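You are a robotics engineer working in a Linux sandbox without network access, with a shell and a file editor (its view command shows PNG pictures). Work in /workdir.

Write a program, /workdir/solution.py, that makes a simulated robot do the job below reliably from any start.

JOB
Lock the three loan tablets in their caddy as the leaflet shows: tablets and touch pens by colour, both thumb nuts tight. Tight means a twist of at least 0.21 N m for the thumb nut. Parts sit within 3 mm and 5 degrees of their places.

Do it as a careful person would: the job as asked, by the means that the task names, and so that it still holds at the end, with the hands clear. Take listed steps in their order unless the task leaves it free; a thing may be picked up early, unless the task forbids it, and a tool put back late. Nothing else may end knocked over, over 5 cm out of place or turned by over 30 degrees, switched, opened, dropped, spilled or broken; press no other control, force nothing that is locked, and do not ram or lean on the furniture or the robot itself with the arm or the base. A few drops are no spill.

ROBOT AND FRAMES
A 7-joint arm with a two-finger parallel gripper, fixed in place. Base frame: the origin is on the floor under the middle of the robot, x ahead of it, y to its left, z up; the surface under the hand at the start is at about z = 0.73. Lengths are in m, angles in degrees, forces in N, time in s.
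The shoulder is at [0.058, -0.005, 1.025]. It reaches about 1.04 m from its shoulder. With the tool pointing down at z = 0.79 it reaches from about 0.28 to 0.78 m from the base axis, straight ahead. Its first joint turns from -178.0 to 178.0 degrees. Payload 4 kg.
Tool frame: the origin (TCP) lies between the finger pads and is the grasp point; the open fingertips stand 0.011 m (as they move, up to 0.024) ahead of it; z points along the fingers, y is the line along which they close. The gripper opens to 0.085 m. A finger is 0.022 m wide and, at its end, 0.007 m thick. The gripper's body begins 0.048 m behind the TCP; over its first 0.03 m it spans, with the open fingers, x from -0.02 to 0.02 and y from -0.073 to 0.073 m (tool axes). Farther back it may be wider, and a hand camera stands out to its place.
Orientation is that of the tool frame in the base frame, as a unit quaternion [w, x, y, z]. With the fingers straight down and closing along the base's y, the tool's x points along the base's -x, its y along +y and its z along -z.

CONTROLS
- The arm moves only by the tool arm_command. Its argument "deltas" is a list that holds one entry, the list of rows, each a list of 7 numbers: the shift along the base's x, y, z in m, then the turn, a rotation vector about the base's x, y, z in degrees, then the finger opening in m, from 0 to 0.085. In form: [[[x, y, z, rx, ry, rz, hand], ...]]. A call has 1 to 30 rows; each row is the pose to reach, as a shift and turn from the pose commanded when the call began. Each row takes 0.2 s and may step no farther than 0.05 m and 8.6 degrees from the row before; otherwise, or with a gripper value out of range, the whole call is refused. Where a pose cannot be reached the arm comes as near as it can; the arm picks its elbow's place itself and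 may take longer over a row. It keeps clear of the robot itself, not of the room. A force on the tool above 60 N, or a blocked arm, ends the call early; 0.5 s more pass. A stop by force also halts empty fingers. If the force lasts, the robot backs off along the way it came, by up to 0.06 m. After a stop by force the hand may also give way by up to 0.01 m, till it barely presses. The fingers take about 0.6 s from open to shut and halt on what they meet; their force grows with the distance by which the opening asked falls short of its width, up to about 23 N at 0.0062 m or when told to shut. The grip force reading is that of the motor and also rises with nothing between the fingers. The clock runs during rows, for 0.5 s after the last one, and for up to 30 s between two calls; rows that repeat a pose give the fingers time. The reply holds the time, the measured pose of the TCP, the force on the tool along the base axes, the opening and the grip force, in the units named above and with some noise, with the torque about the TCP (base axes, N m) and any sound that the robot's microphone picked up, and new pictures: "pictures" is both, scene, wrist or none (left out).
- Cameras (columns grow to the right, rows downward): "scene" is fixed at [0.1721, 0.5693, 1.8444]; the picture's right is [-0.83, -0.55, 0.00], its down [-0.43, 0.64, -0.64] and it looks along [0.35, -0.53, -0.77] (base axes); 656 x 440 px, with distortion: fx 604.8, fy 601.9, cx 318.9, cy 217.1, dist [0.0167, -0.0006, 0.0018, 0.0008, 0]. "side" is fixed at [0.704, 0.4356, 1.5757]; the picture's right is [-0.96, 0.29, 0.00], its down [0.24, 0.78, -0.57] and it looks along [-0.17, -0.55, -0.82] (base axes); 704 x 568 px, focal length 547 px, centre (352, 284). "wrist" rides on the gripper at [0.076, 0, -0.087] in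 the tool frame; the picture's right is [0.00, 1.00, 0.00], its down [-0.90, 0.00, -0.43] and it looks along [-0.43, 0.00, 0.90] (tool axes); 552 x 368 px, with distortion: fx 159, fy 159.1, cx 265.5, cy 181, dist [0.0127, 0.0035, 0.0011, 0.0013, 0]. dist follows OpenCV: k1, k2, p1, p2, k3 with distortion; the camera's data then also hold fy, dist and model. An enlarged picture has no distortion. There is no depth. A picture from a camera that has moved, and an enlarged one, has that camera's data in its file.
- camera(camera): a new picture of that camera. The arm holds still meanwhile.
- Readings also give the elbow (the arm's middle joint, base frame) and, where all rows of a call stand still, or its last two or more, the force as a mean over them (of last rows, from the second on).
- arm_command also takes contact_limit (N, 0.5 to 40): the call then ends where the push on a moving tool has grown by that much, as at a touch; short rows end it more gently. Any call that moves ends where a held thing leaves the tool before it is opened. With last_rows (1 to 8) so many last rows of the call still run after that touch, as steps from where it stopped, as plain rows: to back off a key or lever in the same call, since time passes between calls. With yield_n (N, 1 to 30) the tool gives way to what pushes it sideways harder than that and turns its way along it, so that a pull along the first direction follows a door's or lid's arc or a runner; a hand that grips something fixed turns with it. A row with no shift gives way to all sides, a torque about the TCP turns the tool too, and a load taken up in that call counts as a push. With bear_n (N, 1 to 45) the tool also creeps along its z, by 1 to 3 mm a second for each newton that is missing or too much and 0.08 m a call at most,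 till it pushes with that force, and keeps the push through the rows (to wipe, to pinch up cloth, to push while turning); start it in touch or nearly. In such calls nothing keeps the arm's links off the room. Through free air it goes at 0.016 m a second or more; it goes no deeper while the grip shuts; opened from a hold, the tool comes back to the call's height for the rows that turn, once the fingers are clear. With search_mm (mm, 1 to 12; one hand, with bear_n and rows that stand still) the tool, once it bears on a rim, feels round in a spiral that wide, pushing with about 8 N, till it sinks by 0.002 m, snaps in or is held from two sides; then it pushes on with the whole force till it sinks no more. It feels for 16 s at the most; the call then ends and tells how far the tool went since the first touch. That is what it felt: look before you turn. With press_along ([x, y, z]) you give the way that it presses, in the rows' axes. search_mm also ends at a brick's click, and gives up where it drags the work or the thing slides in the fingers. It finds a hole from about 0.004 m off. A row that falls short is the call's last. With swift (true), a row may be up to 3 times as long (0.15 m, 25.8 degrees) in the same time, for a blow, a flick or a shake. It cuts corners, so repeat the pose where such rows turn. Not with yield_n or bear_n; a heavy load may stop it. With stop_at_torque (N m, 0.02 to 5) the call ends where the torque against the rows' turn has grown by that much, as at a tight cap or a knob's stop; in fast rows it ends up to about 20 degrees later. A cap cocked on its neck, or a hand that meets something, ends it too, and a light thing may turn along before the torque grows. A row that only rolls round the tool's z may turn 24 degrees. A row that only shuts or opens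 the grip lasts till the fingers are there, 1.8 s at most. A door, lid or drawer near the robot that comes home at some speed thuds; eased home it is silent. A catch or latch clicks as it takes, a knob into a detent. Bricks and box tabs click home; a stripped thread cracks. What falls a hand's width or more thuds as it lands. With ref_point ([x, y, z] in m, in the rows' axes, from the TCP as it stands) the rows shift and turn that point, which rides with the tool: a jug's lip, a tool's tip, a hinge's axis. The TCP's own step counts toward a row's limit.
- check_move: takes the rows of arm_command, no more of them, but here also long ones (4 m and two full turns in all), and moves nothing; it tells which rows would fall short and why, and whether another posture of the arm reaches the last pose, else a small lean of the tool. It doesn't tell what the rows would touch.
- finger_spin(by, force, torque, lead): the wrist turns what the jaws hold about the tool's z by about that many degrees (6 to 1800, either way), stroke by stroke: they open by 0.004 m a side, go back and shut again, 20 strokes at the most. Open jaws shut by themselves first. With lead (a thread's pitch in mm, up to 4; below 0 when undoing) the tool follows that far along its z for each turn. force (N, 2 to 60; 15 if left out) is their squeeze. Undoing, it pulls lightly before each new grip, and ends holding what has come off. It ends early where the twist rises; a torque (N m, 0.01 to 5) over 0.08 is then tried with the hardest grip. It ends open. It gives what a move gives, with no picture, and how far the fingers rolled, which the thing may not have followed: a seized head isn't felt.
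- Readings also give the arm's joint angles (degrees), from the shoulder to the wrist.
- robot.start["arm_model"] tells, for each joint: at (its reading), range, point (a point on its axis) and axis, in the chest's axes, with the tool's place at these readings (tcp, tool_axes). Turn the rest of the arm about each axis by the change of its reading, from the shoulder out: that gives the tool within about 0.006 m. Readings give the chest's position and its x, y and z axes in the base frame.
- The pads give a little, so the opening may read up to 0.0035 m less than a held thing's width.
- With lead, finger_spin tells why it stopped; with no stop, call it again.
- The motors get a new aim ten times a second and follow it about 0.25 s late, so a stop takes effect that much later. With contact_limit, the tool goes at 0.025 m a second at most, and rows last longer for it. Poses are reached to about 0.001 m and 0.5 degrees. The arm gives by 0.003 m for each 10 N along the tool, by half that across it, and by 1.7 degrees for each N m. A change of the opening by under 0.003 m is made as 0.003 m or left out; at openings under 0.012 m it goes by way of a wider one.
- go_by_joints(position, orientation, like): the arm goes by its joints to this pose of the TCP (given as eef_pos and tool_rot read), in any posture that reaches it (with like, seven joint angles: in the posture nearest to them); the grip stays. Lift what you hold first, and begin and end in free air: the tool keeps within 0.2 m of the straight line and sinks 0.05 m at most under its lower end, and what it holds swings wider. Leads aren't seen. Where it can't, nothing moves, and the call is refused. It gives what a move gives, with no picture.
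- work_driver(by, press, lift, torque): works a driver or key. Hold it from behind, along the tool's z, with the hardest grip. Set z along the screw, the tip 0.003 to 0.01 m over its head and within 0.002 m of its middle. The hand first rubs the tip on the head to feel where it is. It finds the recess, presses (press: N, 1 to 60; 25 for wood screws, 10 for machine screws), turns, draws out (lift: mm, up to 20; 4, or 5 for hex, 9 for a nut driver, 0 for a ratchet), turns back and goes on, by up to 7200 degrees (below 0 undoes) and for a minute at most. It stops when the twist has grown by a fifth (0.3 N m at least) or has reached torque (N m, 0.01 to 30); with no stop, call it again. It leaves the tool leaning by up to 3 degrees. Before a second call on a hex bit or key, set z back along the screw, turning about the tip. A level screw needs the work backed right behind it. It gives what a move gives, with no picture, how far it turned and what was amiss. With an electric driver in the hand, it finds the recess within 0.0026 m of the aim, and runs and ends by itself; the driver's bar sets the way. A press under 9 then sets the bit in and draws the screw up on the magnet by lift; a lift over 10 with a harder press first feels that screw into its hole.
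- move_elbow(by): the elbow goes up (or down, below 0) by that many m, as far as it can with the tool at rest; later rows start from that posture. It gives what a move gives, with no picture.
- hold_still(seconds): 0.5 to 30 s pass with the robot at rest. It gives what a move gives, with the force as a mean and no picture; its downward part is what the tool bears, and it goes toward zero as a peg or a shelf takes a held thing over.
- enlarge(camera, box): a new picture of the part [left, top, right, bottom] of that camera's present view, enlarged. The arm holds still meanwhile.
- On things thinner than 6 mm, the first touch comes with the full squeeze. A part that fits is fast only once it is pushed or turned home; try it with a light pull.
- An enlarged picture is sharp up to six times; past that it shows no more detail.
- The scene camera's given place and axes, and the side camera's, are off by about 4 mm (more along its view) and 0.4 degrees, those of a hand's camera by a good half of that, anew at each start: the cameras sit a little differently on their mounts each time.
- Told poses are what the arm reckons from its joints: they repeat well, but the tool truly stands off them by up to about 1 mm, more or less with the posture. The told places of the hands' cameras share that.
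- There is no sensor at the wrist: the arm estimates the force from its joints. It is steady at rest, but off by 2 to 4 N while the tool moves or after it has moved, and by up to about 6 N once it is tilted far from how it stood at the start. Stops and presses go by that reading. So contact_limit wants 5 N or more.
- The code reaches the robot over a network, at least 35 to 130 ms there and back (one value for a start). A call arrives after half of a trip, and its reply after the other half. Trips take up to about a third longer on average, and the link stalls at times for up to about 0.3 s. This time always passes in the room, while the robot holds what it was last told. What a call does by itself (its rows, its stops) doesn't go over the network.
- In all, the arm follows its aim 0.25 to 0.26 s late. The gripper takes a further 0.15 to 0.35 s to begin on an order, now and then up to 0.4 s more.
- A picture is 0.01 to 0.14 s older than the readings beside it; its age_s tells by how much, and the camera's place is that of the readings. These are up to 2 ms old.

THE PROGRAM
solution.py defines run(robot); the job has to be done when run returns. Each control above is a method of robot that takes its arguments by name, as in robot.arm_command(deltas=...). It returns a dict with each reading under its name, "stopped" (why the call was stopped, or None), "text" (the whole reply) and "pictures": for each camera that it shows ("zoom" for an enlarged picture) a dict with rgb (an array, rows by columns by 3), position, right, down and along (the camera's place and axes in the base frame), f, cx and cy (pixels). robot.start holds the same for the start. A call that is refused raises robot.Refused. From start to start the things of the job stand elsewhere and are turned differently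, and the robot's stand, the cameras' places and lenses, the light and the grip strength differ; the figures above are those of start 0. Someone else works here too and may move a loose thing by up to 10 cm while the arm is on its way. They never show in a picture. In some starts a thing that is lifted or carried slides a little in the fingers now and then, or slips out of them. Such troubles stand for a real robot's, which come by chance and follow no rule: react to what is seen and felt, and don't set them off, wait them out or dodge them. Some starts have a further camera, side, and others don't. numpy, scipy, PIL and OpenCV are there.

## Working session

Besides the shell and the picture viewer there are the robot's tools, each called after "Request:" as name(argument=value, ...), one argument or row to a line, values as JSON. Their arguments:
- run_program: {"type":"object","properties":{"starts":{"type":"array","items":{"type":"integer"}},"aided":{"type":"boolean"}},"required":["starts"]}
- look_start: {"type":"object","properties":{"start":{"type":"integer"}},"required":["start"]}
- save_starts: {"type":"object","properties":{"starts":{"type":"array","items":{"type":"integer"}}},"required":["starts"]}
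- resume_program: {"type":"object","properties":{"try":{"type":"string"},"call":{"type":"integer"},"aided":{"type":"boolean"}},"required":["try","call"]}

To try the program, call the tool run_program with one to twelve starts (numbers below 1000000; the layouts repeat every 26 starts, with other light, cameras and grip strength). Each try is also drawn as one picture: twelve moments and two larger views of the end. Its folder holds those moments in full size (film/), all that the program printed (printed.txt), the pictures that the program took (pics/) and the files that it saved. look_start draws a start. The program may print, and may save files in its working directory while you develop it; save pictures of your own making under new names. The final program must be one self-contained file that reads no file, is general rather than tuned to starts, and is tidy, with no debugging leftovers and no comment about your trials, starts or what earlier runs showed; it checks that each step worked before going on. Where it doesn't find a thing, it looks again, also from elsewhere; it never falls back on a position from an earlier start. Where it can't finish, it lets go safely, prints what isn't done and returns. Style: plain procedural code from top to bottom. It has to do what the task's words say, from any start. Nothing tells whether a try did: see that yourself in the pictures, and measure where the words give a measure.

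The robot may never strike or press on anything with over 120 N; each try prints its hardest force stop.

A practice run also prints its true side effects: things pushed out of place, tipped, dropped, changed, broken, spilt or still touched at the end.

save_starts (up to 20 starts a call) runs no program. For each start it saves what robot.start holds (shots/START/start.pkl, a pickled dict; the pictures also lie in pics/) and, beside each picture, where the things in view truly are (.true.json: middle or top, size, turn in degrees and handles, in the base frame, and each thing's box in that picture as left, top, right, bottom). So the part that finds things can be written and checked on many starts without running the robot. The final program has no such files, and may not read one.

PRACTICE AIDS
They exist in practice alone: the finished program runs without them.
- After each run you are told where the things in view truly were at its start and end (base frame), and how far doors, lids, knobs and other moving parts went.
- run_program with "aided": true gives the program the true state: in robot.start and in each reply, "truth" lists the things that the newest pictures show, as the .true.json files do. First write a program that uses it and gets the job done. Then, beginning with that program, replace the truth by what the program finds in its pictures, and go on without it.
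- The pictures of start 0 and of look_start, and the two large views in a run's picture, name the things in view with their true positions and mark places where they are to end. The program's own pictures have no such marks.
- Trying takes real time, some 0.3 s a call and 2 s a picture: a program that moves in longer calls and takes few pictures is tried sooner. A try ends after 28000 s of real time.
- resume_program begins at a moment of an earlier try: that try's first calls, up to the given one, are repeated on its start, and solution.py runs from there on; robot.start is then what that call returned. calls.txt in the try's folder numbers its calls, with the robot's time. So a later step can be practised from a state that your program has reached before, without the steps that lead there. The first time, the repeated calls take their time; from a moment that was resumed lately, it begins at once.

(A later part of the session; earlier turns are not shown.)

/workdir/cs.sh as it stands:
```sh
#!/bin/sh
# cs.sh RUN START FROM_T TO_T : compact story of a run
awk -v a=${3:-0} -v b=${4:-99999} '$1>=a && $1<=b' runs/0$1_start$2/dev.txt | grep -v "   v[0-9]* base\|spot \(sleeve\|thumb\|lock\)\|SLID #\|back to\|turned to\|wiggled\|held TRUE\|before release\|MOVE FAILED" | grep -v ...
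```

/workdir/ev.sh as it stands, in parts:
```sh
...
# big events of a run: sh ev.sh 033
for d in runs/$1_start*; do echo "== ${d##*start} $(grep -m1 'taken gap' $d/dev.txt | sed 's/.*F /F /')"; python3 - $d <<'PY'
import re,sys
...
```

Request:
run_program(
  starts=[260,261,262,263,264,265,266,267,268,269,270,271],
)

```text
start 260: the program ran to its end; ended at 1685 s after 632 calls; force stops 0; side effects: none; picture: runs/063_start260/film.png
truly, at the start (base frame, m): caddy base middle [0.627, -0.327, 0.815], turned -90.0 degrees; loan tablet middle [0.605, -0.017, 0.803], turned -90.0 degrees; loan tablet middle [0.605, 0.015, 0.803], turned -90.0 degrees; loan tablet middle [0.605, 0.048, 0.803], turned -90.0 degrees; divider middle [0.605, 0.08, 0.776], turned -90.0 degrees; divider middle [0.605, 0.107, 0.776], turned -90.0 degrees; divider middle [0.605, 0.134, 0.776], turned -90.0 degrees; divider middle [0.605, 0.161, 0.776], turned -90.0 degrees; touch pen middle [0.63, 0.22, 0.789], turned -90.0 degrees; touch pen middle [0.67, 0.22, 0.789], turned -90.0 degrees; touch pen middle [0.71, 0.22, 0.789], turned -90.0 degrees; lock bar middle [0.652, -0.162, 0.736], turned 9.0 degrees; spacer sleeve middle [0.744, 0.222, 0.748], turned 137.0 degrees; spacer sleeve middle [0.739, 0.18, 0.748], turned -32.0 degrees; thumb nut middle [0.429, -0.193, 0.737], turned 105.0 degrees; thumb nut middle [0.445, -0.104, 0.737], turned -85.0 degrees
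truly, at the end (base frame, m): caddy base middle [0.628, -0.328, 0.815], turned -90.0 degrees; loan tablet middle [0.642, -0.327, 0.805], turned -90.0 degrees; loan tablet middle [0.641, -0.367, 0.805], turned -90.0 degrees; loan tablet middle [0.641, -0.288, 0.805], turned -90.0 degrees; divider middle [0.642, -0.308, 0.778], turned -90.0 degrees; divider middle [0.642, -0.347, 0.778], turned -90.0 degrees; divider middle [0.641, -0.268, 0.778], turned -90.0 degrees; divider middle [0.642, -0.387, 0.778], turned -90.0 degrees; touch pen middle [0.514, -0.368, 0.791], turned -105.0 degrees; touch pen middle [0.514, -0.288, 0.791], turned -121.0 degrees; touch pen middle [0.514, -0.328, 0.791], turned -104.0 degrees; lock bar middle [0.642, -0.327, 0.882], turned -90.0 degrees; spacer sleeve middle [0.642, -0.415, 0.858], turned 137.0 degrees; spacer sleeve middle [0.641, -0.24, 0.858], turned -122.0 degrees; thumb nut middle [0.642, -0.415, 0.895], turned 110.0 degrees; thumb nut middle [0.642, -0.239, 0.895], turned -94.0 degrees
Done: the tablets are locked in their caddy.

start 261: the program ran to its end; ended at 1817 s after 675 calls; force stops 0; side effects: none; picture: runs/063_start261/film.png
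truly, at the start (base frame, m): caddy base middle [0.621, -0.505, 0.815], turned -97.0 degrees; loan tablet middle [0.605, -0.217, 0.803], turned -90.0 degrees; loan tablet middle [0.605, -0.185, 0.803], turned -90.0 degrees; loan tablet middle [0.605, -0.152, 0.803], turned -90.0 degrees; divider middle [0.605, -0.12, 0.776], turned -90.0 degrees; divider middle [0.605, -0.093, 0.776], turned -90.0 degrees; divider middle [0.605, -0.066, 0.776], turned -90.0 degrees; divider middle [0.605, -0.039, 0.776], turned -90.0 degrees; touch pen middle [0.63, 0.02, 0.789], turned -90.0 degrees; touch pen middle [0.67, 0.02, 0.789], turned -90.0 degrees; touch pen middle [0.71, 0.02, 0.789], turned -90.0 degrees; lock bar middle [0.6, -0.359, 0.736], turned 0.0 degrees; spacer sleeve middle [0.755, -0.121, 0.748], turned -16.0 degrees; spacer sleeve middle [0.397, -0.068, 0.748], turned 136.0 degrees; thumb nut middle [0.339, -0.388, 0.737], turned -131.0 degrees; thumb nut middle [0.519, -0.293, 0.737], turned -78.0 degrees
truly, at the end (base frame, m): caddy base middle [0.621, -0.505, 0.815], turned -97.0 degrees; loan tablet middle [0.636, -0.507, 0.805], turned -96.0 degrees; loan tablet middle [0.63, -0.546, 0.805], turned -97.0 degrees; loan tablet middle [0.64, -0.467, 0.805], turned -97.0 degrees; divider middle [0.638, -0.487, 0.778], turned -97.0 degrees; divider middle [0.633, -0.527, 0.778], turned -97.0 degrees; divider middle [0.642, -0.447, 0.778], turned -97.0 degrees; divider middle [0.628, -0.566, 0.778], turned -97.0 degrees; touch pen middle [0.504, -0.531, 0.791], turned -96.0 degrees; touch pen middle [0.513, -0.452, 0.791], turned -121.0 degrees; touch pen middle [0.508, -0.492, 0.791], turned -96.0 degrees; lock bar middle [0.636, -0.507, 0.882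], turned -97.0 degrees; spacer sleeve middle [0.645, -0.419, 0.858], turned -37.0 degrees; spacer sleeve middle [0.625, -0.594, 0.858], turned 13.0 degrees; thumb nut middle [0.645, -0.419, 0.895], turned -92.0 degrees; thumb nut middle [0.625, -0.594, 0.895], turned -148.0 degrees
Done: the tablets are locked in their caddy.

start 262: the program ran to its end; ended at 1683 s after 616 calls; force stops 0; side effects: none; picture: runs/063_start262/film.png
truly, at the start (base frame, m): caddy base middle [0.606, -0.114, 0.815], turned -88.0 degrees; loan tablet middle [0.605, 0.183, 0.803], turned -90.0 degrees; loan tablet middle [0.605, 0.215, 0.803], turned -90.0 degrees; loan tablet middle [0.605, 0.248, 0.803], turned -90.0 degrees; divider middle [0.605, 0.28, 0.776], turned -90.0 degrees; divider middle [0.605, 0.307, 0.776], turned -90.0 degrees; divider middle [0.605, 0.334, 0.776], turned -90.0 degrees; divider middle [0.605, 0.361, 0.776], turned -90.0 degrees; touch pen middle [0.63, 0.42, 0.789], turned -90.0 degrees; touch pen middle [0.67, 0.42, 0.789], turned -90.0 degrees; touch pen middle [0.71, 0.42, 0.789], turned -90.0 degrees; lock bar middle [0.659, 0.066, 0.736], turned 172.0 degrees; spacer sleeve middle [0.565, 0.413, 0.748], turned -84.0 degrees; spacer sleeve middle [0.463, 0.388, 0.748], turned 166.0 degrees; thumb nut middle [0.302, 0.068, 0.737], turned 4.0 degrees; thumb nut middle [0.433, 0.052, 0.737], turned -160.0 degrees
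truly, at the end (base frame, m): caddy base middle [0.607, -0.114, 0.815], turned -88.0 degrees; loan tablet middle [0.62, -0.114, 0.805], turned -88.0 degrees; loan tablet middle [0.622, -0.154, 0.805], turned -88.0 degrees; loan tablet middle [0.619, -0.074, 0.805], turned -88.0 degrees; divider middle [0.62, -0.094, 0.778], turned -88.0 degrees; divider middle [0.621, -0.134, 0.778], turned -88.0 degrees; divider middle [0.618, -0.054, 0.778], turned -88.0 degrees; divider middle [0.623, -0.174, 0.778], turned -88.0 degrees; touch pen middle [0.495, -0.158, 0.791], turned -118.0 degrees; touch pen middle [0.492, -0.078, 0.791], turned -134.0 degrees; touch pen middle [0.493, -0.119, 0.791], turned -118.0 degrees; lock bar middle [0.62, -0.114, 0.882], turned 92.0 degrees; spacer sleeve middle [0.617, -0.026, 0.858], turned -126.0 degrees; spacer sleeve middle [0.623, -0.202, 0.858], turned 103.0 degrees; thumb nut middle [0.617, -0.026, 0.895], turned -2.0 degrees; thumb nut middle [0.624, -0.202, 0.895], turned -176.0 degrees
Done: the tablets are locked in their caddy.

start 263: the program ran to its end; ended at 1795 s after 623 calls; force stops 0; side effects: none; picture: runs/063_start263/film.png
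truly, at the start (base frame, m): caddy base middle [0.608, -0.114, 0.815], turned 82.0 degrees; loan tablet middle [0.605, 0.183, 0.803], turned -90.0 degrees; loan tablet middle [0.605, 0.215, 0.803], turned -90.0 degrees; loan tablet middle [0.605, 0.248, 0.803], turned -90.0 degrees; divider middle [0.605, 0.28, 0.776], turned -90.0 degrees; divider middle [0.605, 0.307, 0.776], turned -90.0 degrees; divider middle [0.605, 0.334, 0.776], turned -90.0 degrees; divider middle [0.605, 0.361, 0.776], turned -90.0 degrees; touch pen middle [0.63, 0.42, 0.789], turned -90.0 degrees; touch pen middle [0.67, 0.42, 0.789], turned -90.0 degrees; touch pen middle [0.71, 0.42, 0.789], turned -90.0 degrees; lock bar middle [0.459, 0.058, 0.736], turned -177.0 degrees; spacer sleeve middle [0.441, 0.296, 0.748], turned -86.0 degrees; spacer sleeve middle [0.745, 0.31, 0.748], turned -104.0 degrees; thumb nut middle [0.317, 0.07, 0.737], turned -70.0 degrees; thumb nut middle [0.588, 0.131, 0.737], turned 43.0 degrees
truly, at the end (base frame, m): caddy base middle [0.609, -0.114, 0.815], turned 82.0 degrees; loan tablet middle [0.595, -0.112, 0.805], turned 82.0 degrees; loan tablet middle [0.601, -0.073, 0.805], turned 82.0 degrees; loan tablet middle [0.59, -0.152, 0.805], turned 82.0 degrees; divider middle [0.592, -0.132, 0.778], turned -98.0 degrees; divider middle [0.598, -0.092, 0.778], turned -98.0 degrees; divider middle [0.586, -0.171, 0.778], turned -98.0 degrees; divider middle [0.603, -0.053, 0.778], turned -98.0 degrees; touch pen middle [0.727, -0.091, 0.791], turned 67.0 degrees; touch pen middle [0.716, -0.17, 0.791], turned -128.0 degrees; touch pen middle [0.721, -0.13, 0.791], turned -128.0 degrees; lock bar middle [0.595, -0.112, 0.882], turned 82.0 degrees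; spacer sleeve middle [0.583, -0.199, 0.858], turned -154.0 degrees; spacer sleeve middle [0.607, -0.025, 0.858], turned -125.0 degrees; thumb nut middle [0.583, -0.199, 0.895], turned -102.0 degrees; thumb nut middle [0.607, -0.025, 0.895], turned -19.0 degrees
Done: the tablets are locked in their caddy.

start 264: the program ran to its end; ended at 1724 s after 650 calls; force stops 0; side effects: none; picture: runs/063_start264/film.png
truly, at the start (base frame, m): caddy base middle [0.62, -0.118, 0.815], turned -88.0 degrees; loan tablet middle [0.605, 0.183, 0.803], turned -90.0 degrees; loan tablet middle [0.605, 0.215, 0.803], turned -90.0 degrees; loan tablet middle [0.605, 0.248, 0.803], turned -90.0 degrees; divider middle [0.605, 0.28, 0.776], turned -90.0 degrees; divider middle [0.605, 0.307, 0.776], turned -90.0 degrees; divider middle [0.605, 0.334, 0.776], turned -90.0 degrees; divider middle [0.605, 0.361, 0.776], turned -90.0 degrees; touch pen middle [0.63, 0.42, 0.789], turned -90.0 degrees; touch pen middle [0.67, 0.42, 0.789], turned -90.0 degrees; touch pen middle [0.71, 0.42, 0.789], turned -90.0 degrees; lock bar middle [0.612, 0.034, 0.736], turned 2.0 degrees; spacer sleeve middle [0.502, 0.077, 0.748], turned 164.0 degrees; spacer sleeve middle [0.55, 0.087, 0.748], turned 37.0 degrees; thumb nut middle [0.45, 0.079, 0.737], turned -114.0 degrees; thumb nut middle [0.437, 0.026, 0.737], turned 175.0 degrees
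truly, at the end (base frame, m): caddy base middle [0.617, -0.117, 0.815], turned -88.0 degrees; loan tablet middle [0.631, -0.117, 0.805], turned -88.0 degrees; loan tablet middle [0.632, -0.157, 0.805], turned -88.0 degrees; loan tablet middle [0.63, -0.077, 0.805], turned -88.0 degrees; divider middle [0.63, -0.097, 0.778], turned -88.0 degrees; divider middle [0.631, -0.137, 0.778], turned -88.0 degrees; divider middle [0.629, -0.057, 0.778], turned -88.0 degrees; divider middle [0.633, -0.177, 0.778], turned -88.0 degrees; touch pen middle [0.505, -0.16, 0.791], turned -121.0 degrees; touch pen middle [0.502, -0.08, 0.791], turned -133.0 degrees; touch pen middle [0.504, -0.12, 0.791], turned -119.0 degrees; lock bar middle [0.631, -0.117, 0.882], turned -89.0 degrees; spacer sleeve middle [0.628, -0.029, 0.858], turned 152.0 degrees; spacer sleeve middle [0.633, -0.205, 0.858], turned 9.0 degrees; thumb nut middle [0.629, -0.029, 0.895], turned -116.0 degrees; thumb nut middle [0.634, -0.205, 0.895], turned 170.0 degrees
Done: the tablets are locked in their caddy.

start 265: the program ran to its end; ended at 1951 s after 747 calls; force stops 0; side effects: none; picture: runs/063_start265/film.png
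truly, at the start (base frame, m): caddy base middle [0.67, -0.181, 0.815], turned -96.0 degrees; loan tablet middle [0.655, 0.133, 0.803], turned -90.0 degrees; loan tablet middle [0.655, 0.165, 0.803], turned -90.0 degrees; loan tablet middle [0.655, 0.198, 0.803], turned -90.0 degrees; divider middle [0.655, 0.23, 0.776], turned -90.0 degrees; divider middle [0.655, 0.257, 0.776], turned -90.0 degrees; divider middle [0.655, 0.284, 0.776], turned -90.0 degrees; divider middle [0.655, 0.311, 0.776], turned -90.0 degrees; touch pen middle [0.68, 0.37, 0.789], turned -90.0 degrees; touch pen middle [0.72, 0.37, 0.789], turned -90.0 degrees; touch pen middle [0.76, 0.37, 0.789], turned -90.0 degrees; lock bar middle [0.634, -0.015, 0.736], turned 6.0 degrees; spacer sleeve middle [0.419, 0.176, 0.748], turned 153.0 degrees; spacer sleeve middle [0.469, 0.157, 0.748], turned 76.0 degrees; thumb nut middle [0.542, 0.07, 0.737], turned -138.0 degrees; thumb nut middle [0.616, 0.091, 0.737], turned -73.0 degrees
truly, at the end (base frame, m): caddy base middle [0.667, -0.161, 0.815], turned -99.0 degrees; loan tablet middle [0.682, -0.163, 0.805], turned -100.0 degrees; loan tablet middle [0.674, -0.202, 0.805], turned -99.0 degrees; loan tablet middle [0.688, -0.123, 0.805], turned -99.0 degrees; divider middle [0.684, -0.143, 0.778], turned -99.0 degrees; divider middle [0.678, -0.183, 0.778], turned -99.0 degrees; divider middle [0.691, -0.103, 0.778], turned -99.0 degrees; divider middle [0.671, -0.222, 0.778], turned -99.0 degrees; touch pen middle [0.549, -0.181, 0.791], turned -132.0 degrees; touch pen middle [0.561, -0.103, 0.791], turned -145.0 degrees; touch pen middle [0.554, -0.142, 0.791], turned -131.0 degrees; lock bar middle [0.681, -0.163, 0.882], turned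 -100.0 degrees; spacer sleeve middle [0.667, -0.25, 0.858], turned 95.0 degrees; spacer sleeve middle [0.696, -0.076, 0.858], turned 54.0 degrees; thumb nut middle [0.695, -0.076, 0.895], turned -161.0 degrees; thumb nut middle [0.667, -0.25, 0.895], turned -169.0 degrees
divider: it did not come up flat between the fingers (stopped in row 13: the held thing left the tool; the commanded pose is now the measured one)
thumb nut: the post is no longer where it was
Done: the tablets are locked in their caddy.

start 266: the program ran to its end; ended at 1672 s after 625 calls; force stops 0; side effects: none; picture: runs/063_start266/film.png
truly, at the start (base frame, m): caddy base middle [0.565, -0.172, 0.815], turned -92.0 degrees; loan tablet middle [0.605, 0.133, 0.803], turned -90.0 degrees; loan tablet middle [0.605, 0.165, 0.803], turned -90.0 degrees; loan tablet middle [0.605, 0.198, 0.803], turned -90.0 degrees; divider middle [0.605, 0.23, 0.776], turned -90.0 degrees; divider middle [0.605, 0.257, 0.776], turned -90.0 degrees; divider middle [0.605, 0.284, 0.776], turned -90.0 degrees; divider middle [0.605, 0.311, 0.776], turned -90.0 degrees; touch pen middle [0.63, 0.37, 0.789], turned -90.0 degrees; touch pen middle [0.67, 0.37, 0.789], turned -90.0 degrees; touch pen middle [0.71, 0.37, 0.789], turned -90.0 degrees; lock bar middle [0.654, 0.028, 0.736], turned -20.0 degrees; spacer sleeve middle [0.743, 0.212, 0.748], turned 162.0 degrees; spacer sleeve middle [0.377, 0.19, 0.748], turned -103.0 degrees; thumb nut middle [0.418, 0.105, 0.737], turned -11.0 degrees; thumb nut middle [0.467, -0.011, 0.737], turned -33.0 degrees
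truly, at the end (base frame, m): caddy base middle [0.564, -0.172, 0.815], turned -92.0 degrees; loan tablet middle [0.579, -0.173, 0.805], turned -92.0 degrees; loan tablet middle [0.577, -0.213, 0.805], turned -92.0 degrees; loan tablet middle [0.579, -0.132, 0.805], turned -92.0 degrees; divider middle [0.579, -0.153, 0.778], turned -92.0 degrees; divider middle [0.578, -0.193, 0.778], turned -92.0 degrees; divider middle [0.58, -0.113, 0.778], turned -92.0 degrees; divider middle [0.576, -0.232, 0.778], turned -92.0 degrees; touch pen middle [0.449, -0.207, 0.791], turned -122.0 degrees; touch pen middle [0.452, -0.127, 0.791], turned -138.0 degrees; touch pen middle [0.451, -0.167, 0.791], turned -123.0 degrees; lock bar middle [0.579, -0.173, 0.882], turned -92.0 degrees; spacer sleeve middle [0.575, -0.261, 0.858], turned 126.0 degrees; spacer sleeve middle [0.582, -0.085, 0.858], turned -134.0 degrees; thumb nut middle [0.575, -0.261, 0.895], turned -45.0 degrees; thumb nut middle [0.582, -0.085, 0.895], turned -26.0 degrees
Done: the tablets are locked in their caddy.

start 267: the program ran to its end; ended at 1526 s after 527 calls; force stops 0; side effects: none; picture: runs/063_start267/film.png
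truly, at the start (base frame, m): caddy base middle [0.706, 0.265, 0.815], turned -36.0 degrees; loan tablet middle [0.511, 0.486, 0.803], turned -45.0 degrees; loan tablet middle [0.488, 0.509, 0.803], turned -45.0 degrees; loan tablet middle [0.465, 0.532, 0.803], turned -45.0 degrees; divider middle [0.442, 0.555, 0.776], turned -45.0 degrees; divider middle [0.423, 0.574, 0.776], turned -45.0 degrees; divider middle [0.404, 0.593, 0.776], turned -45.0 degrees; divider middle [0.385, 0.612, 0.776], turned -45.0 degrees; touch pen middle [0.361, 0.672, 0.789], turned -45.0 degrees; touch pen middle [0.389, 0.7, 0.789], turned -45.0 degrees; touch pen middle [0.417, 0.728, 0.789], turned -45.0 degrees; lock bar middle [0.615, 0.415, 0.736], turned 38.0 degrees; spacer sleeve middle [0.377, 0.435, 0.748], turned -61.0 degrees; spacer sleeve middle [0.413, 0.389, 0.748], turned 16.0 degrees; thumb nut middle [0.535, 0.167, 0.737], turned -76.0 degrees; thumb nut middle [0.461, 0.319, 0.737], turned -165.0 degrees
truly, at the end (base frame, m): caddy base middle [0.706, 0.265, 0.815], turned -36.0 degrees; loan tablet middle [0.511, 0.486, 0.803], turned -45.0 degrees; loan tablet middle [0.488, 0.509, 0.803], turned -45.0 degrees; loan tablet middle [0.465, 0.532, 0.803], turned -45.0 degrees; divider middle [0.42, 0.574, 0.76], turned -45.0 degrees; divider middle [0.732, 0.264, 0.779], turned -36.0 degrees; divider middle [0.667, 0.311, 0.779], turned -36.0 degrees; divider middle [0.763, 0.241, 0.778], turned -36.0 degrees; touch pen middle [0.361, 0.672, 0.789], turned -45.0 degrees; touch pen middle [0.389, 0.7, 0.789], turned -45.0 degrees; touch pen middle [0.417, 0.728, 0.789], turned -45.0 degrees; lock bar middle [0.615, 0.415, 0.736], turned 38.0 degrees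; spacer sleeve middle [0.377, 0.435, 0.748], turned -61.0 degrees; spacer sleeve middle [0.413, 0.389, 0.748], turned 16.0 degrees; thumb nut middle [0.535, 0.167, 0.737], turned -76.0 degrees; thumb nut middle [0.461, 0.319, 0.737], turned -165.0 degrees
divider: it did not come up flat between the fingers (stopped in row 11: the held thing left the tool; the commanded pose is now the measured one)
divider: the arm was stopped on its way (stopped in row 9: the held thing left the tool; the commanded pose is now the measured one)
divider: there is no room or reach to grip it
Stopped at divider: it does not stay in its place.
Not done: divider, pink tablet, teal tablet, yellow tablet, pink touch pen, teal touch pen, yellow touch pen, sleeve, sleeve, lock bar, thumb nut, thumb nut

start 268: the program ran to its end; ended at 1777 s after 653 calls; force stops 0; side effects: none; picture: runs/063_start268/film.png
truly, at the start (base frame, m): caddy base middle [0.649, -0.213, 0.815], turned -86.0 degrees; loan tablet middle [0.655, 0.083, 0.803], turned -90.0 degrees; loan tablet middle [0.655, 0.115, 0.803], turned -90.0 degrees; loan tablet middle [0.655, 0.148, 0.803], turned -90.0 degrees; divider middle [0.655, 0.18, 0.776], turned -90.0 degrees; divider middle [0.655, 0.207, 0.776], turned -90.0 degrees; divider middle [0.655, 0.234, 0.776], turned -90.0 degrees; divider middle [0.655, 0.261, 0.776], turned -90.0 degrees; touch pen middle [0.68, 0.32, 0.789], turned -90.0 degrees; touch pen middle [0.72, 0.32, 0.789], turned -90.0 degrees; touch pen middle [0.76, 0.32, 0.789], turned -90.0 degrees; lock bar middle [0.627, -0.049, 0.736], turned -6.0 degrees; spacer sleeve middle [0.452, 0.151, 0.748], turned -150.0 degrees; spacer sleeve middle [0.549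, 0.311, 0.748], turned -166.0 degrees; thumb nut middle [0.538, 0.037, 0.737], turned 14.0 degrees; thumb nut middle [0.59, 0.031, 0.737], turned -87.0 degrees
truly, at the end (base frame, m): caddy base middle [0.65, -0.213, 0.815], turned -86.0 degrees; loan tablet middle [0.663, -0.212, 0.805], turned -86.0 degrees; loan tablet middle [0.666, -0.252, 0.805], turned -86.0 degrees; loan tablet middle [0.661, -0.172, 0.805], turned -86.0 degrees; divider middle [0.662, -0.192, 0.778], turned -86.0 degrees; divider middle [0.665, -0.232, 0.778], turned -86.0 degrees; divider middle [0.659, -0.152, 0.778], turned -86.0 degrees; divider middle [0.668, -0.272, 0.778], turned -86.0 degrees; touch pen middle [0.538, -0.261, 0.791], turned -116.0 degrees; touch pen middle [0.533, -0.181, 0.791], turned -131.0 degrees; touch pen middle [0.536, -0.221, 0.791], turned -116.0 degrees; lock bar middle [0.663, -0.212, 0.882], turned -86.0 degrees; spacer sleeve middle [0.669, -0.3, 0.858], turned 173.0 degrees; spacer sleeve middle [0.657, -0.124, 0.858], turned 150.0 degrees; thumb nut middle [0.657, -0.125, 0.895], turned -41.0 degrees; thumb nut middle [0.67, -0.3, 0.895], turned 175.0 degrees
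thumb nut: it did not come up flat between the fingers (stopped in row 11: the held thing left the tool; the commanded pose is now the measured one)
Done: the tablets are locked in their caddy.

start 269: the program ran to its end; ended at 1671 s after 615 calls; force stops 0; side effects: none; picture: runs/063_start269/film.png
truly, at the start (base frame, m): caddy base middle [0.649, -0.155, 0.815], turned -92.0 degrees; loan tablet middle [0.655, 0.133, 0.803], turned -90.0 degrees; loan tablet middle [0.655, 0.165, 0.803], turned -90.0 degrees; loan tablet middle [0.655, 0.198, 0.803], turned -90.0 degrees; divider middle [0.655, 0.23, 0.776], turned -90.0 degrees; divider middle [0.655, 0.257, 0.776], turned -90.0 degrees; divider middle [0.655, 0.284, 0.776], turned -90.0 degrees; divider middle [0.655, 0.311, 0.776], turned -90.0 degrees; touch pen middle [0.68, 0.37, 0.789], turned -90.0 degrees; touch pen middle [0.72, 0.37, 0.789], turned -90.0 degrees; touch pen middle [0.76, 0.37, 0.789], turned -90.0 degrees; lock bar middle [0.632, 0.019, 0.736], turned 0.0 degrees; spacer sleeve middle [0.609, 0.338, 0.748], turned 140.0 degrees; spacer sleeve middle [0.457, 0.168, 0.748], turned -69.0 degrees; thumb nut middle [0.465, -0.013, 0.737], turned 20.0 degrees; thumb nut middle [0.516, 0.071, 0.737], turned -84.0 degrees
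truly, at the end (base frame, m): caddy base middle [0.65, -0.155, 0.815], turned -92.0 degrees; loan tablet middle [0.664, -0.156, 0.805], turned -92.0 degrees; loan tablet middle [0.662, -0.196, 0.805], turned -92.0 degrees; loan tablet middle [0.665, -0.116, 0.805], turned -92.0 degrees; divider middle [0.665, -0.136, 0.778], turned -92.0 degrees; divider middle [0.663, -0.176, 0.778], turned -92.0 degrees; divider middle [0.666, -0.096, 0.778], turned -92.0 degrees; divider middle [0.662, -0.215, 0.778], turned -92.0 degrees; touch pen middle [0.535, -0.191, 0.791], turned -122.0 degrees; touch pen middle [0.538, -0.111, 0.791], turned -137.0 degrees; touch pen middle [0.537, -0.151, 0.791], turned -122.0 degrees; lock bar middle [0.664, -0.156, 0.882], turned -92.0 degrees; spacer sleeve middle [0.661, -0.244, 0.858], turned 34.0 degrees; spacer sleeve middle [0.667, -0.068, 0.858], turned -103.0 degrees; thumb nut middle [0.661, -0.244, 0.895], turned 4.0 degrees; thumb nut middle [0.667, -0.068, 0.895], turned -98.0 degrees
Done: the tablets are locked in their caddy.

start 270: the program ran to its end; ended at 1712 s after 640 calls; force stops 0; side effects: none; picture: runs/063_start270/film.png
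truly, at the start (base frame, m): caddy base middle [0.68, 0.251, 0.815], turned -66.0 degrees; loan tablet middle [0.511, 0.486, 0.803], turned -45.0 degrees; loan tablet middle [0.488, 0.509, 0.803], turned -45.0 degrees; loan tablet middle [0.465, 0.532, 0.803], turned -45.0 degrees; divider middle [0.442, 0.555, 0.776], turned -45.0 degrees; divider middle [0.423, 0.574, 0.776], turned -45.0 degrees; divider middle [0.404, 0.593, 0.776], turned -45.0 degrees; divider middle [0.385, 0.612, 0.776], turned -45.0 degrees; touch pen middle [0.361, 0.672, 0.789], turned -45.0 degrees; touch pen middle [0.389, 0.7, 0.789], turned -45.0 degrees; touch pen middle [0.417, 0.728, 0.789], turned -45.0 degrees; lock bar middle [0.585, 0.416, 0.736], turned 47.0 degrees; spacer sleeve middle [0.356, 0.399, 0.748], turned -151.0 degrees; spacer sleeve middle [0.327, 0.446, 0.748], turned 137.0 degrees; thumb nut middle [0.39, 0.244, 0.737], turned 142.0 degrees; thumb nut middle [0.513, 0.427, 0.737], turned 55.0 degrees
truly, at the end (base frame, m): caddy base middle [0.68, 0.251, 0.815], turned -66.0 degrees; loan tablet middle [0.693, 0.257, 0.805], turned -66.0 degrees; loan tablet middle [0.709, 0.22, 0.805], turned -66.0 degrees; loan tablet middle [0.677, 0.293, 0.805], turned -66.0 degrees; divider middle [0.684, 0.275, 0.778], turned -66.0 degrees; divider middle [0.701, 0.238, 0.778], turned -66.0 degrees; divider middle [0.668, 0.311, 0.778], turned -66.0 degrees; divider middle [0.717, 0.202, 0.778], turned -66.0 degrees; touch pen middle [0.594, 0.168, 0.791], turned -80.0 degrees; touch pen middle [0.56, 0.241, 0.791], turned -81.0 degrees; touch pen middle [0.577, 0.204, 0.791], turned -65.0 degrees; lock bar middle [0.693, 0.257, 0.882], turned -66.0 degrees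; spacer sleeve middle [0.657, 0.337, 0.858], turned 178.0 degrees; spacer sleeve middle [0.729, 0.176, 0.858], turned 84.0 degrees; thumb nut middle [0.657, 0.337, 0.895], turned 149.0 degrees; thumb nut middle [0.729, 0.176, 0.895], turned 95.0 degrees
thumb nut: the post is no longer where it was
Done: the tablets are locked in their caddy.

start 271: the program ran to its end; ended at 1922 s after 715 calls; force stops 0; side effects: none; picture: runs/063_start271/film.png
truly, at the start (base frame, m): caddy base middle [0.557, -0.118, 0.815], turned -97.0 degrees; loan tablet middle [0.605, 0.183, 0.803], turned -90.0 degrees; loan tablet middle [0.605, 0.215, 0.803], turned -90.0 degrees; loan tablet middle [0.605, 0.248, 0.803], turned -90.0 degrees; divider middle [0.605, 0.28, 0.776], turned -90.0 degrees; divider middle [0.605, 0.307, 0.776], turned -90.0 degrees; divider middle [0.605, 0.334, 0.776], turned -90.0 degrees; divider middle [0.605, 0.361, 0.776], turned -90.0 degrees; touch pen middle [0.63, 0.42, 0.789], turned -90.0 degrees; touch pen middle [0.67, 0.42, 0.789], turned -90.0 degrees; touch pen middle [0.71, 0.42, 0.789], turned -90.0 degrees; lock bar middle [0.537, 0.037, 0.736], turned 3.0 degrees; spacer sleeve middle [0.365, -0.049, 0.748], turned -28.0 degrees; spacer sleeve middle [0.441, 0.336, 0.748], turned -55.0 degrees; thumb nut middle [0.357, 0.034, 0.737], turned -124.0 degrees; thumb nut middle [0.673, 0.058, 0.737], turned 5.0 degrees
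truly, at the end (base frame, m): caddy base middle [0.555, -0.118, 0.815], turned -97.0 degrees; loan tablet middle [0.569, -0.12, 0.805], turned -97.0 degrees; loan tablet middle [0.564, -0.159, 0.805], turned -97.0 degrees; loan tablet middle [0.575, -0.08, 0.805], turned -97.0 degrees; divider middle [0.571, -0.1, 0.778], turned -97.0 degrees; divider middle [0.566, -0.14, 0.778], turned -97.0 degrees; divider middle [0.576, -0.06, 0.778], turned -97.0 degrees; divider middle [0.561, -0.179, 0.778], turned -97.0 degrees; touch pen middle [0.437, -0.143, 0.791], turned -127.0 degrees; touch pen middle [0.448, -0.064, 0.791], turned -127.0 degrees; touch pen middle [0.442, -0.103, 0.791], turned -127.0 degrees; lock bar middle [0.57, -0.12, 0.882], turned -97.0 degrees; spacer sleeve middle [0.581, -0.033, 0.858], turned -73.0 degrees; spacer sleeve middle [0.558, -0.207, 0.858], turned -125.0 degrees; thumb nut middle [0.558, -0.207, 0.895], turned -135.0 degrees; thumb nut middle [0.58, -0.033, 0.895], turned 10.0 degrees
divider: the arm was stopped on its way (stopped in row 6: the held thing left the tool; the commanded pose is now the measured one)
Done: the tablets are locked in their caddy.
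```

```bash
cd /workdir; cp -r src src_1300; sh cs.sh 63 267 300 3000 170 | grep -v "v[0-9]* divider" | cut -c1-170 | head -70; wc -l /tmp/p1.txt; grep -c OK /tmp/p1.txt; grep -c slide /tmp/p1.txt;  grep -v OK /tmp/p1.txt
```

```text
 310.6 v28 stray divider [-0.9 64.4 46.5] axis [ 0.1 0.3 57.3] 0.99 0.69 
 310.6 grip (8, 0.021, -0.018, -18) 0 0 ease 4.0
 324.9 taken gap 0.0085 hold [0.5 0. 0.4] F 21.5 call 128
 330.8 #130 arm_command ['stopped in row 9: the held thing left the tool; 
 330.8 PRINT divider: the arm was stopped on its way (stopped in row 9: the held thing left the tool; 
 368.6 v36 spot stray [([5, 105, 29], 0.69), ([5, 105, 29], 0.69), ([5, 105, 29], 0.68)] cpu 13.8
 394.8 v40 stray divider [ 5.3 105.4 29.6] axis [ 12.3 -56. -0.5] 0.87 0.77 
 400.1 v44 sleeve [-0.1 0. 0. 0. ] 1.00 
 403.6 v45 sleeve [-0.2 -0.1 0. 0. ] 0.87 
 407.9 v46 lock bar [ 1.7 -0.2 0. 0. ] 0.96 
 411.2 v47 thumb nut [ 0.8 -0.5 0. 0. ] 1.00 
 414.5 v48 thumb nut [ 0.9 -0.8 0. 0. ] 1.00 
 414.5 PRESS (([ 81.7, 129.7, 56.2]), 14, (10.0)) to [-14.2 101.2 29.6] 0
 414.5 PRESS (([-82.1, 79.3, 57.9]), 102, (-10.0)) to [ 24.8 109.7 29.6] 0
 414.5 PRESS (([13.4, 68.4, 56.9]), -79, (20.0)) to [ 2.1 120.1 29.6] 0
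 414.5 PRESS (([ 81.7, 129.7, 56.2]), 14, (10.0)) to [-33.8 96.9 29.6] 0
 414.5 PRESS (([-82.1, 79.3, 57.9]), 102, (-10.0)) to [ 44.4 114. 29.6] 0
 414.5 PRESS (([-70.5, 110.6, 55.3]), 16, (0.0)) to [ 5.3 105.4 29.6] -15
 414.5 PRESS (([85.8, 84.5, 56.6]), -49, (20.0)) to [-17.4 115.8 29.6] 0
 414.5 PRESS (([-73.6, 124.5, 55.4]), 17, (0.0)) to [28.1 95.1 29.6] 0
 414.5 PRESS (([-65.4, 63.2, 55. ]), -49, (44.0)) to [ 21.6 124.4 29.6] 0
 414.5 PRESS (([ 81.7, 129.7, 56.2]), 14, (10.0)) to [-53.3 92.6 29.6] 0
 414.5 PRESS (([-82.1, 79.3, 57.9]), 102, (-10.0)) to [ 63.9 118.3 29.6] 0
 414.5 PRESS (([ 81.7, 129.7, 56.2]), 14, (10.0)) to [-14.2 101.2 29.6] -15
 414.5 PRESS (([-69.3, 90.2, 56.7]), 75, (-10.0)) to [ 24.8 109.7 29.6] 15
 414.5 PRESS (([-67.5, 96.7, 55.2]), 75, (0.0)) to [ 24.8 109.7 29.6] -15
 414.5 PRESS (([85.8, 84.5, 56.6]), -49, (20.0)) to [-37. 111.5 29.6] 0
 414.5 PRESS (([-73.6, 124.5, 55.4]), 17, (0.0)) to [47.6 99.3 29.6] 0
 414.5 PRESS (([-60.9, 66.7, 57.3]), -78, (20.0)) to [ 41.2 128.6 29.6] 0
 414.5 PRESS (([-82.1, 79.3, 57.9]), 102, (-10.0)) to [ 83.5 122.5 29.6] 0
 414.5 PRESS (([ -2.3, 140.1, 55.1]), 17, (0.0)) to [ 8.5 90.8 29.6] -15
 414.5 PRESS (([13.4, 68.4, 56.9]), -79, (20.0)) to [ 2.1 120.1 29.6] -15
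 414.5 PRESS (([ 81.7, 129.7, 56.2]), 14, (10.0)) to [-33.8 96.9 29.6] -15
 414.5 PRESS (([-69.3, 90.2, 56.7]), 75, (-10.0)) to [ 44.4 114. 29.6] 15
 414.5 PRESS (([-67.5, 96.7, 55.2]), 75, (0.0)) to [ 44.4 114. 29.6] -15
 414.5 PRESS (([ 32.3, 118.6, 54.8]), 14, (0.0)) to [ 5.3 105.4 29.6] -30
 414.5 PRESS (([85.8, 84.5, 56.6]), -49, (20.0)) to [-20.6 130.5 29.6] 0
 414.5 PRESS (([83.5, 99.5, 56.8]), -18, (20.0)) to [-56.5 107.3 29.6] 0
 414.5 PRESS (([-70.5, 110.6, 55.3]), 16, (0.0)) to [ 67.1 103.6 29.6] 0
 414.5 PRESS (([-60.9, 66.7, 57.3]), -78, (20.0)) to [ 60.7 132.9 29.6] 0
 414.5 PRESS (([ 70.7, 157.5, 57.2]), 46, (20.0)) to [-11. 86.5 29.6] -15
 414.5 PRESS (([85.8, 84.5, 56.6]), -49, (20.0)) to [-17.4 115.8 29.6] 15
 414.5 PRESS (([85.8, 84.5, 56.6]), -49, (20.0)) to [-17.4 115.8 29.6] -15
 414.5 PRESS (([-73.6, 124.5, 55.4]), 17, (0.0)) to [28.1 95.1 29.6] -15
 414.5 PRESS (([-65.4, 63.2, 55. ]), -49, (44.0)) to [ 21.6 124.4 29.6] -15
 414.5 PRESS (([ 77.4, 127.3, 57. ]), -16, (20.0)) to [-53.3 92.6 29.6] -15
 414.5 PRESS (([-67.5, 96.7, 55.2]), 75, (0.0)) to [ 63.9 118.3 29.6] 15
 414.5 PRESS (([-67.5, 96.7, 55.2]), 75, (0.0)) to [ 63.9 118.3 29.6] -15
 414.5 PRESS (([ 77.4, 127.3, 57. ]), -16, (20.0)) to [-14.2 101.2 29.6] -30
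 414.5 PRESS (([-67.5, 96.7, 55.2]), 75, (0.0)) to [ 24.8 109.7 29.6] -30
 414.5 PRESS (([85.8, 84.5, 56.6]), -49, (20.0)) to [-40.2 126.2 29.6] 0
 414.5 PRESS (([ 84.8, 115.7, 56.1]), 13, (10.0)) to [-76.1 103. 29.6] 0
 414.5 PRESS (([-70.5, 110.6, 55.3]), 16, (0.0)) to [ 86.7 107.9 29.6] 0
 414.5 PRESS (([-60.9, 66.7, 57.3]), -78, (20.0)) to [ 80.2 137.2 29.6] 0
 414.5 PRESS (([13.4, 68.4, 56.9]), -79, (20.0)) to [ -1.1 134.7 29.6] -15
 414.5 PRESS (([ 70.7, 157.5, 57.2]), 46, (20.0)) to [-30.6 82.2 29.6] -15
 414.5 PRESS (([85.8, 84.5, 56.6]), -49, (20.0)) to [-37. 111.5 29.6] 15
 414.5 PRESS (([85.8, 84.5, 56.6]), -49, (20.0)) to [-37. 111.5 29.6] -15
 414.5 PRESS (([-73.6, 124.5, 55.4]), 17, (0.0)) to [47.6 99.3 29.6] -15
 414.5 PRESS (([-60.9, 66.7, 57.3]), -78, (20.0)) to [ 41.2 128.6 29.6] -15
 414.5 PRESS (([ 77.4, 127.3, 57. ]), -16, (20.0)) to [-72.8 88.3 29.6] -15
 456.3 SLID TO [-69.7 89.8 29.5] cpu 11.3
 470.7 v49 stray divider [-66.6 89.8 29.3] axis [ 9. -56.6 -0.8] 0.29 0.25 
 494.9 v55 spot stray [([2, 101, 29], 0.7), ([2, 101, 29], 0.7), ([2, 101, 29], 0.7)] cpu 9.8
 517.1 v59 stray divider [ 1.7 101.1 29.5] axis [ 9.1 -56.6 -0.4] 0.85 0.73 
 517.1 PRESS (([ 79.3, 121.3, 55.9]), 14, (10.0)) to [-18. 97.9 29.5] 0
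 517.1 PRESS (([-87.1, 79.9, 57.8]), 99, (-10.0)) to [ 21.5 104.3 29.5] 0
 517.1 PRESS (([ 7.8, 63.7, 56.8]), -79, (20.0)) to [ -0.7 115.9 29.5] 0
 517.1 PRESS (([ 79.3, 121.3, 55.9]), 14, (10.0)) to [-37.8 94.7 29.5] 0
 517.1 PRESS (([-87.1, 79.9, 57.8]), 99, (-10.0)) to [ 41.2 107.4 29.5] 0
104 /tmp/p1.txt
101
14
2 r0.80 [128 223   4] ax164 NOROOM 112s
3 r0.70 [92 83 31] ax57 NOROOM 787s
18 r0.76 [101 227   4] ax1 NOROOM 74s
```

```bash
cd /workdir && for s in 265 270; do grep -B14 -A12 "post is no longer" runs/063_start$s/dev.txt | sed 's/np.float64//g; s/  */ /g' | cut -c1-190; echo; done
```

```text
1344.9 turned to 65 h 0.0 - 0.0 [2.5, -3.0, -2.3] 0.03 q [-26, 58, -10, 36, 9, 85, 80]
1346.3 turned to 59 h 0.0 - 0.0 [3.2, -1.8, -1.3] 0.03 q [-26, 58, -9, 36, 8, 85, 74]
1347.7 turned to 53 h 0.0 - 0.0 [4.5, -2.8, -1.2] 0.03 q [-26, 58, -8, 36, 7, 85, 68]
1347.7 SLIP False
1355.0 turned to -65 h 0.0 - 0.38 [-0.5, -2.8, -0.3] 0.03 q [-20, 58, 12, 36, -10, 86, -43]
1365.9 back to 95 [ 0.4 -0.3 -0.8] [0.0, 0.2, 0.1] q [-28, 59, -15, 36, 12, 86, 108] [0.3761, -0.1721, 1.2419]
1370.0 turned to 89 h 0.0 - 0.0 [0.6, -0.1, -2.3] 0.0296 q [-27, 59, -14, 36, 12, 86, 103]
1371.4 turned to 83 h 0.0 - 0.0 [1.1, 0.5, -7.8] 0.03 q [-27, 59, -13, 36, 11, 86, 98]
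1372.8 turned to 77 h 0.0 - 0.0 [1.1, -1.4, -6.7] 0.0296 q [-27, 59, -12, 36, 10, 86, 91]
1374.2 turned to 71 h 0.0 - 0.0 [1.2, -1.1, -8.8] 0.0293 q [-27, 59, -11, 36, 9, 86, 86]
1375.7 turned to 65 h 0.0 - 0.0 [1.5, -1.9, -4.4] 0.0289 q [-26, 59, -10, 36, 8, 86, 80]
1377.0 turned to 59 h 0.0 - 0.0 [1.3, -1.2, -6.5] 0.0296 q [-26, 59, -9, 36, 8, 86, 75]
1378.4 turned to 53 h 0.0 - 0.0 [2.6, -2.3, -6.8] 0.03 q [-26, 59, -8, 36, 7, 86, 69]
1378.4 SLIP True
1385.4 PRINT thumb nut: the post is no longer where it was
1387.4 #529 arm_command ['mean force: [-0.05, -5.78, -4.21]', 'stopped in row 3: the held thing left the tool; the commanded pose is now the measured one']
1403.0 v97 base [-0.1 9.5 0.3 -1.3] 0.05
1405.7 v98 spot base 0.94
1409.9 v99 base [ 0.2 -0.1 0.4 0. ] 0.91
1409.9 base [ 680.6 -162.8 756.3] -9.4 cpu 2.6
1412.2 v100 base [ 0.3 0.2 -0.2 0. ] 0.94
1412.2 v101 thumb nut [ 0.4 -0.3 0. 0. ] 0.97 
1423.8 v102 stray thumb nut [ 20. -412.9 14.3] axis [ 2.2 6.6 56.9] 0.29 0.01 
1423.8 grip (0, 0.0115, 0, 0) 15 15 ease 4.0
1428.8 v106 thumb nut [-0.7 0.2 0. 0. ] 1.00 
1434.8 taken gap 0.0296 hold [ 0.4 0. -0.1] F 29.8 call 557
1434.8 stroke [95, -65]

1308.4 v89 thumb nut [ 0.1 -0.3 0. 0. ] 0.94 
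1308.4 INSTALL thumb nut None [ 0. 88.] call 499
1313.9 v90 thumb nut [0.2 0.2 0. 0. ] 1.00 
1313.9 grip (0, 0.0115, 0, 0) 30 30 ease 4.0
1319.6 v91 thumb nut [ 0.2 -0.3 0. 0. ] 1.00 
1325.6 taken gap 0.0296 hold [-0.1 0. 0.2] F 30.7 call 507
1338.2 v92 base [-0.1 1.9 -0. 0. ] 0.64
1338.2 held q [27.5, 62.9, -11.6, 21.1, 10.5, 96.3, 23.0]
1343.2 lowered, left 0.4 [ 0.5 -0. ] F [-0.7, -0.2, 1.6] call 514
1349.9 wiggled, left 0.3 True [1.6, -3.4, 1.5]
1351.1 lowered, left 0.7 [-1. -0.9] F [2.5, -4.5, 2.6] call 516
1351.1 stroke [110, -50]
1355.8 turned to -50 h 6.7 - 0.28 [-1.4, -5.1, 1.8] 0.0296 q [29, 62, -1, 27, 1, 92, -55]
1367.2 back to 110 [0.4 1.6 6.2] [0.4, -1.2, -1.2] q [26, 63, -21, 26, 18, 92, 100] [0.4011, 0.156, 1.2169]
1378.0 PRINT thumb nut: the post is no longer where it was
1391.1 MOVE FAILED the arm fell short of its pose off [-3.1 -1.3 -9.8] [ 0.4 -0.5 0.1] q [29.4, 67.1, -3.6, 2.1, 3.6, 110.4, -54.8] wanted None F [-1.5, 1.1, -2.8] at [ 657.2 338.4 1001.6]
1399.4 v93 base [ 0. -1.6 0. -0. ] 0.95
1399.4 v94 thumb nut [ 0.2 -0.3 0. 0. ] 1.00 
1410.6 v95 stray thumb nut [ -8.4 -244.6 30.1] axis [-0.6 -1.2 57.3] 0.00 0.00 
1410.6 grip (8, 0.0115, 0, 0) 30 30 ease 3.9
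1414.4 v99 thumb nut [-0.9 -0.3 0. 0. ] 1.00 
1420.4 taken gap 0.0296 hold [ 0.2 0. -0. ] F 30.9 call 547
1420.4 stroke [105, -50]
1425.1 turned to -50 h 6.4 - 0.34 [-3.1, -2.6, 0.4] 0.0296 q [36, 56, 12, 40, -4, 80, -54]
1435.5 back to 105 [-0.1 -0.5 6.3] [0.1, 0.2, -2.7] q [22, 66, -22, 21, 12, 95, 99] [0.416, 0.1391, 1.2019]
1445.9 turned to -50 h 5.9 - 0.34 [-2.2, -3.6, -1.0] 0.0292 q [36, 56, 12, 40, -3, 80, -55]
1456.1 back to 105 [ 0.2 -0.2 6.3] [-0.2, 0.1, 0.4] q [22, 66, -22, 21, 12, 96, 99] [0.4159, 0.1401, 1.201]
```

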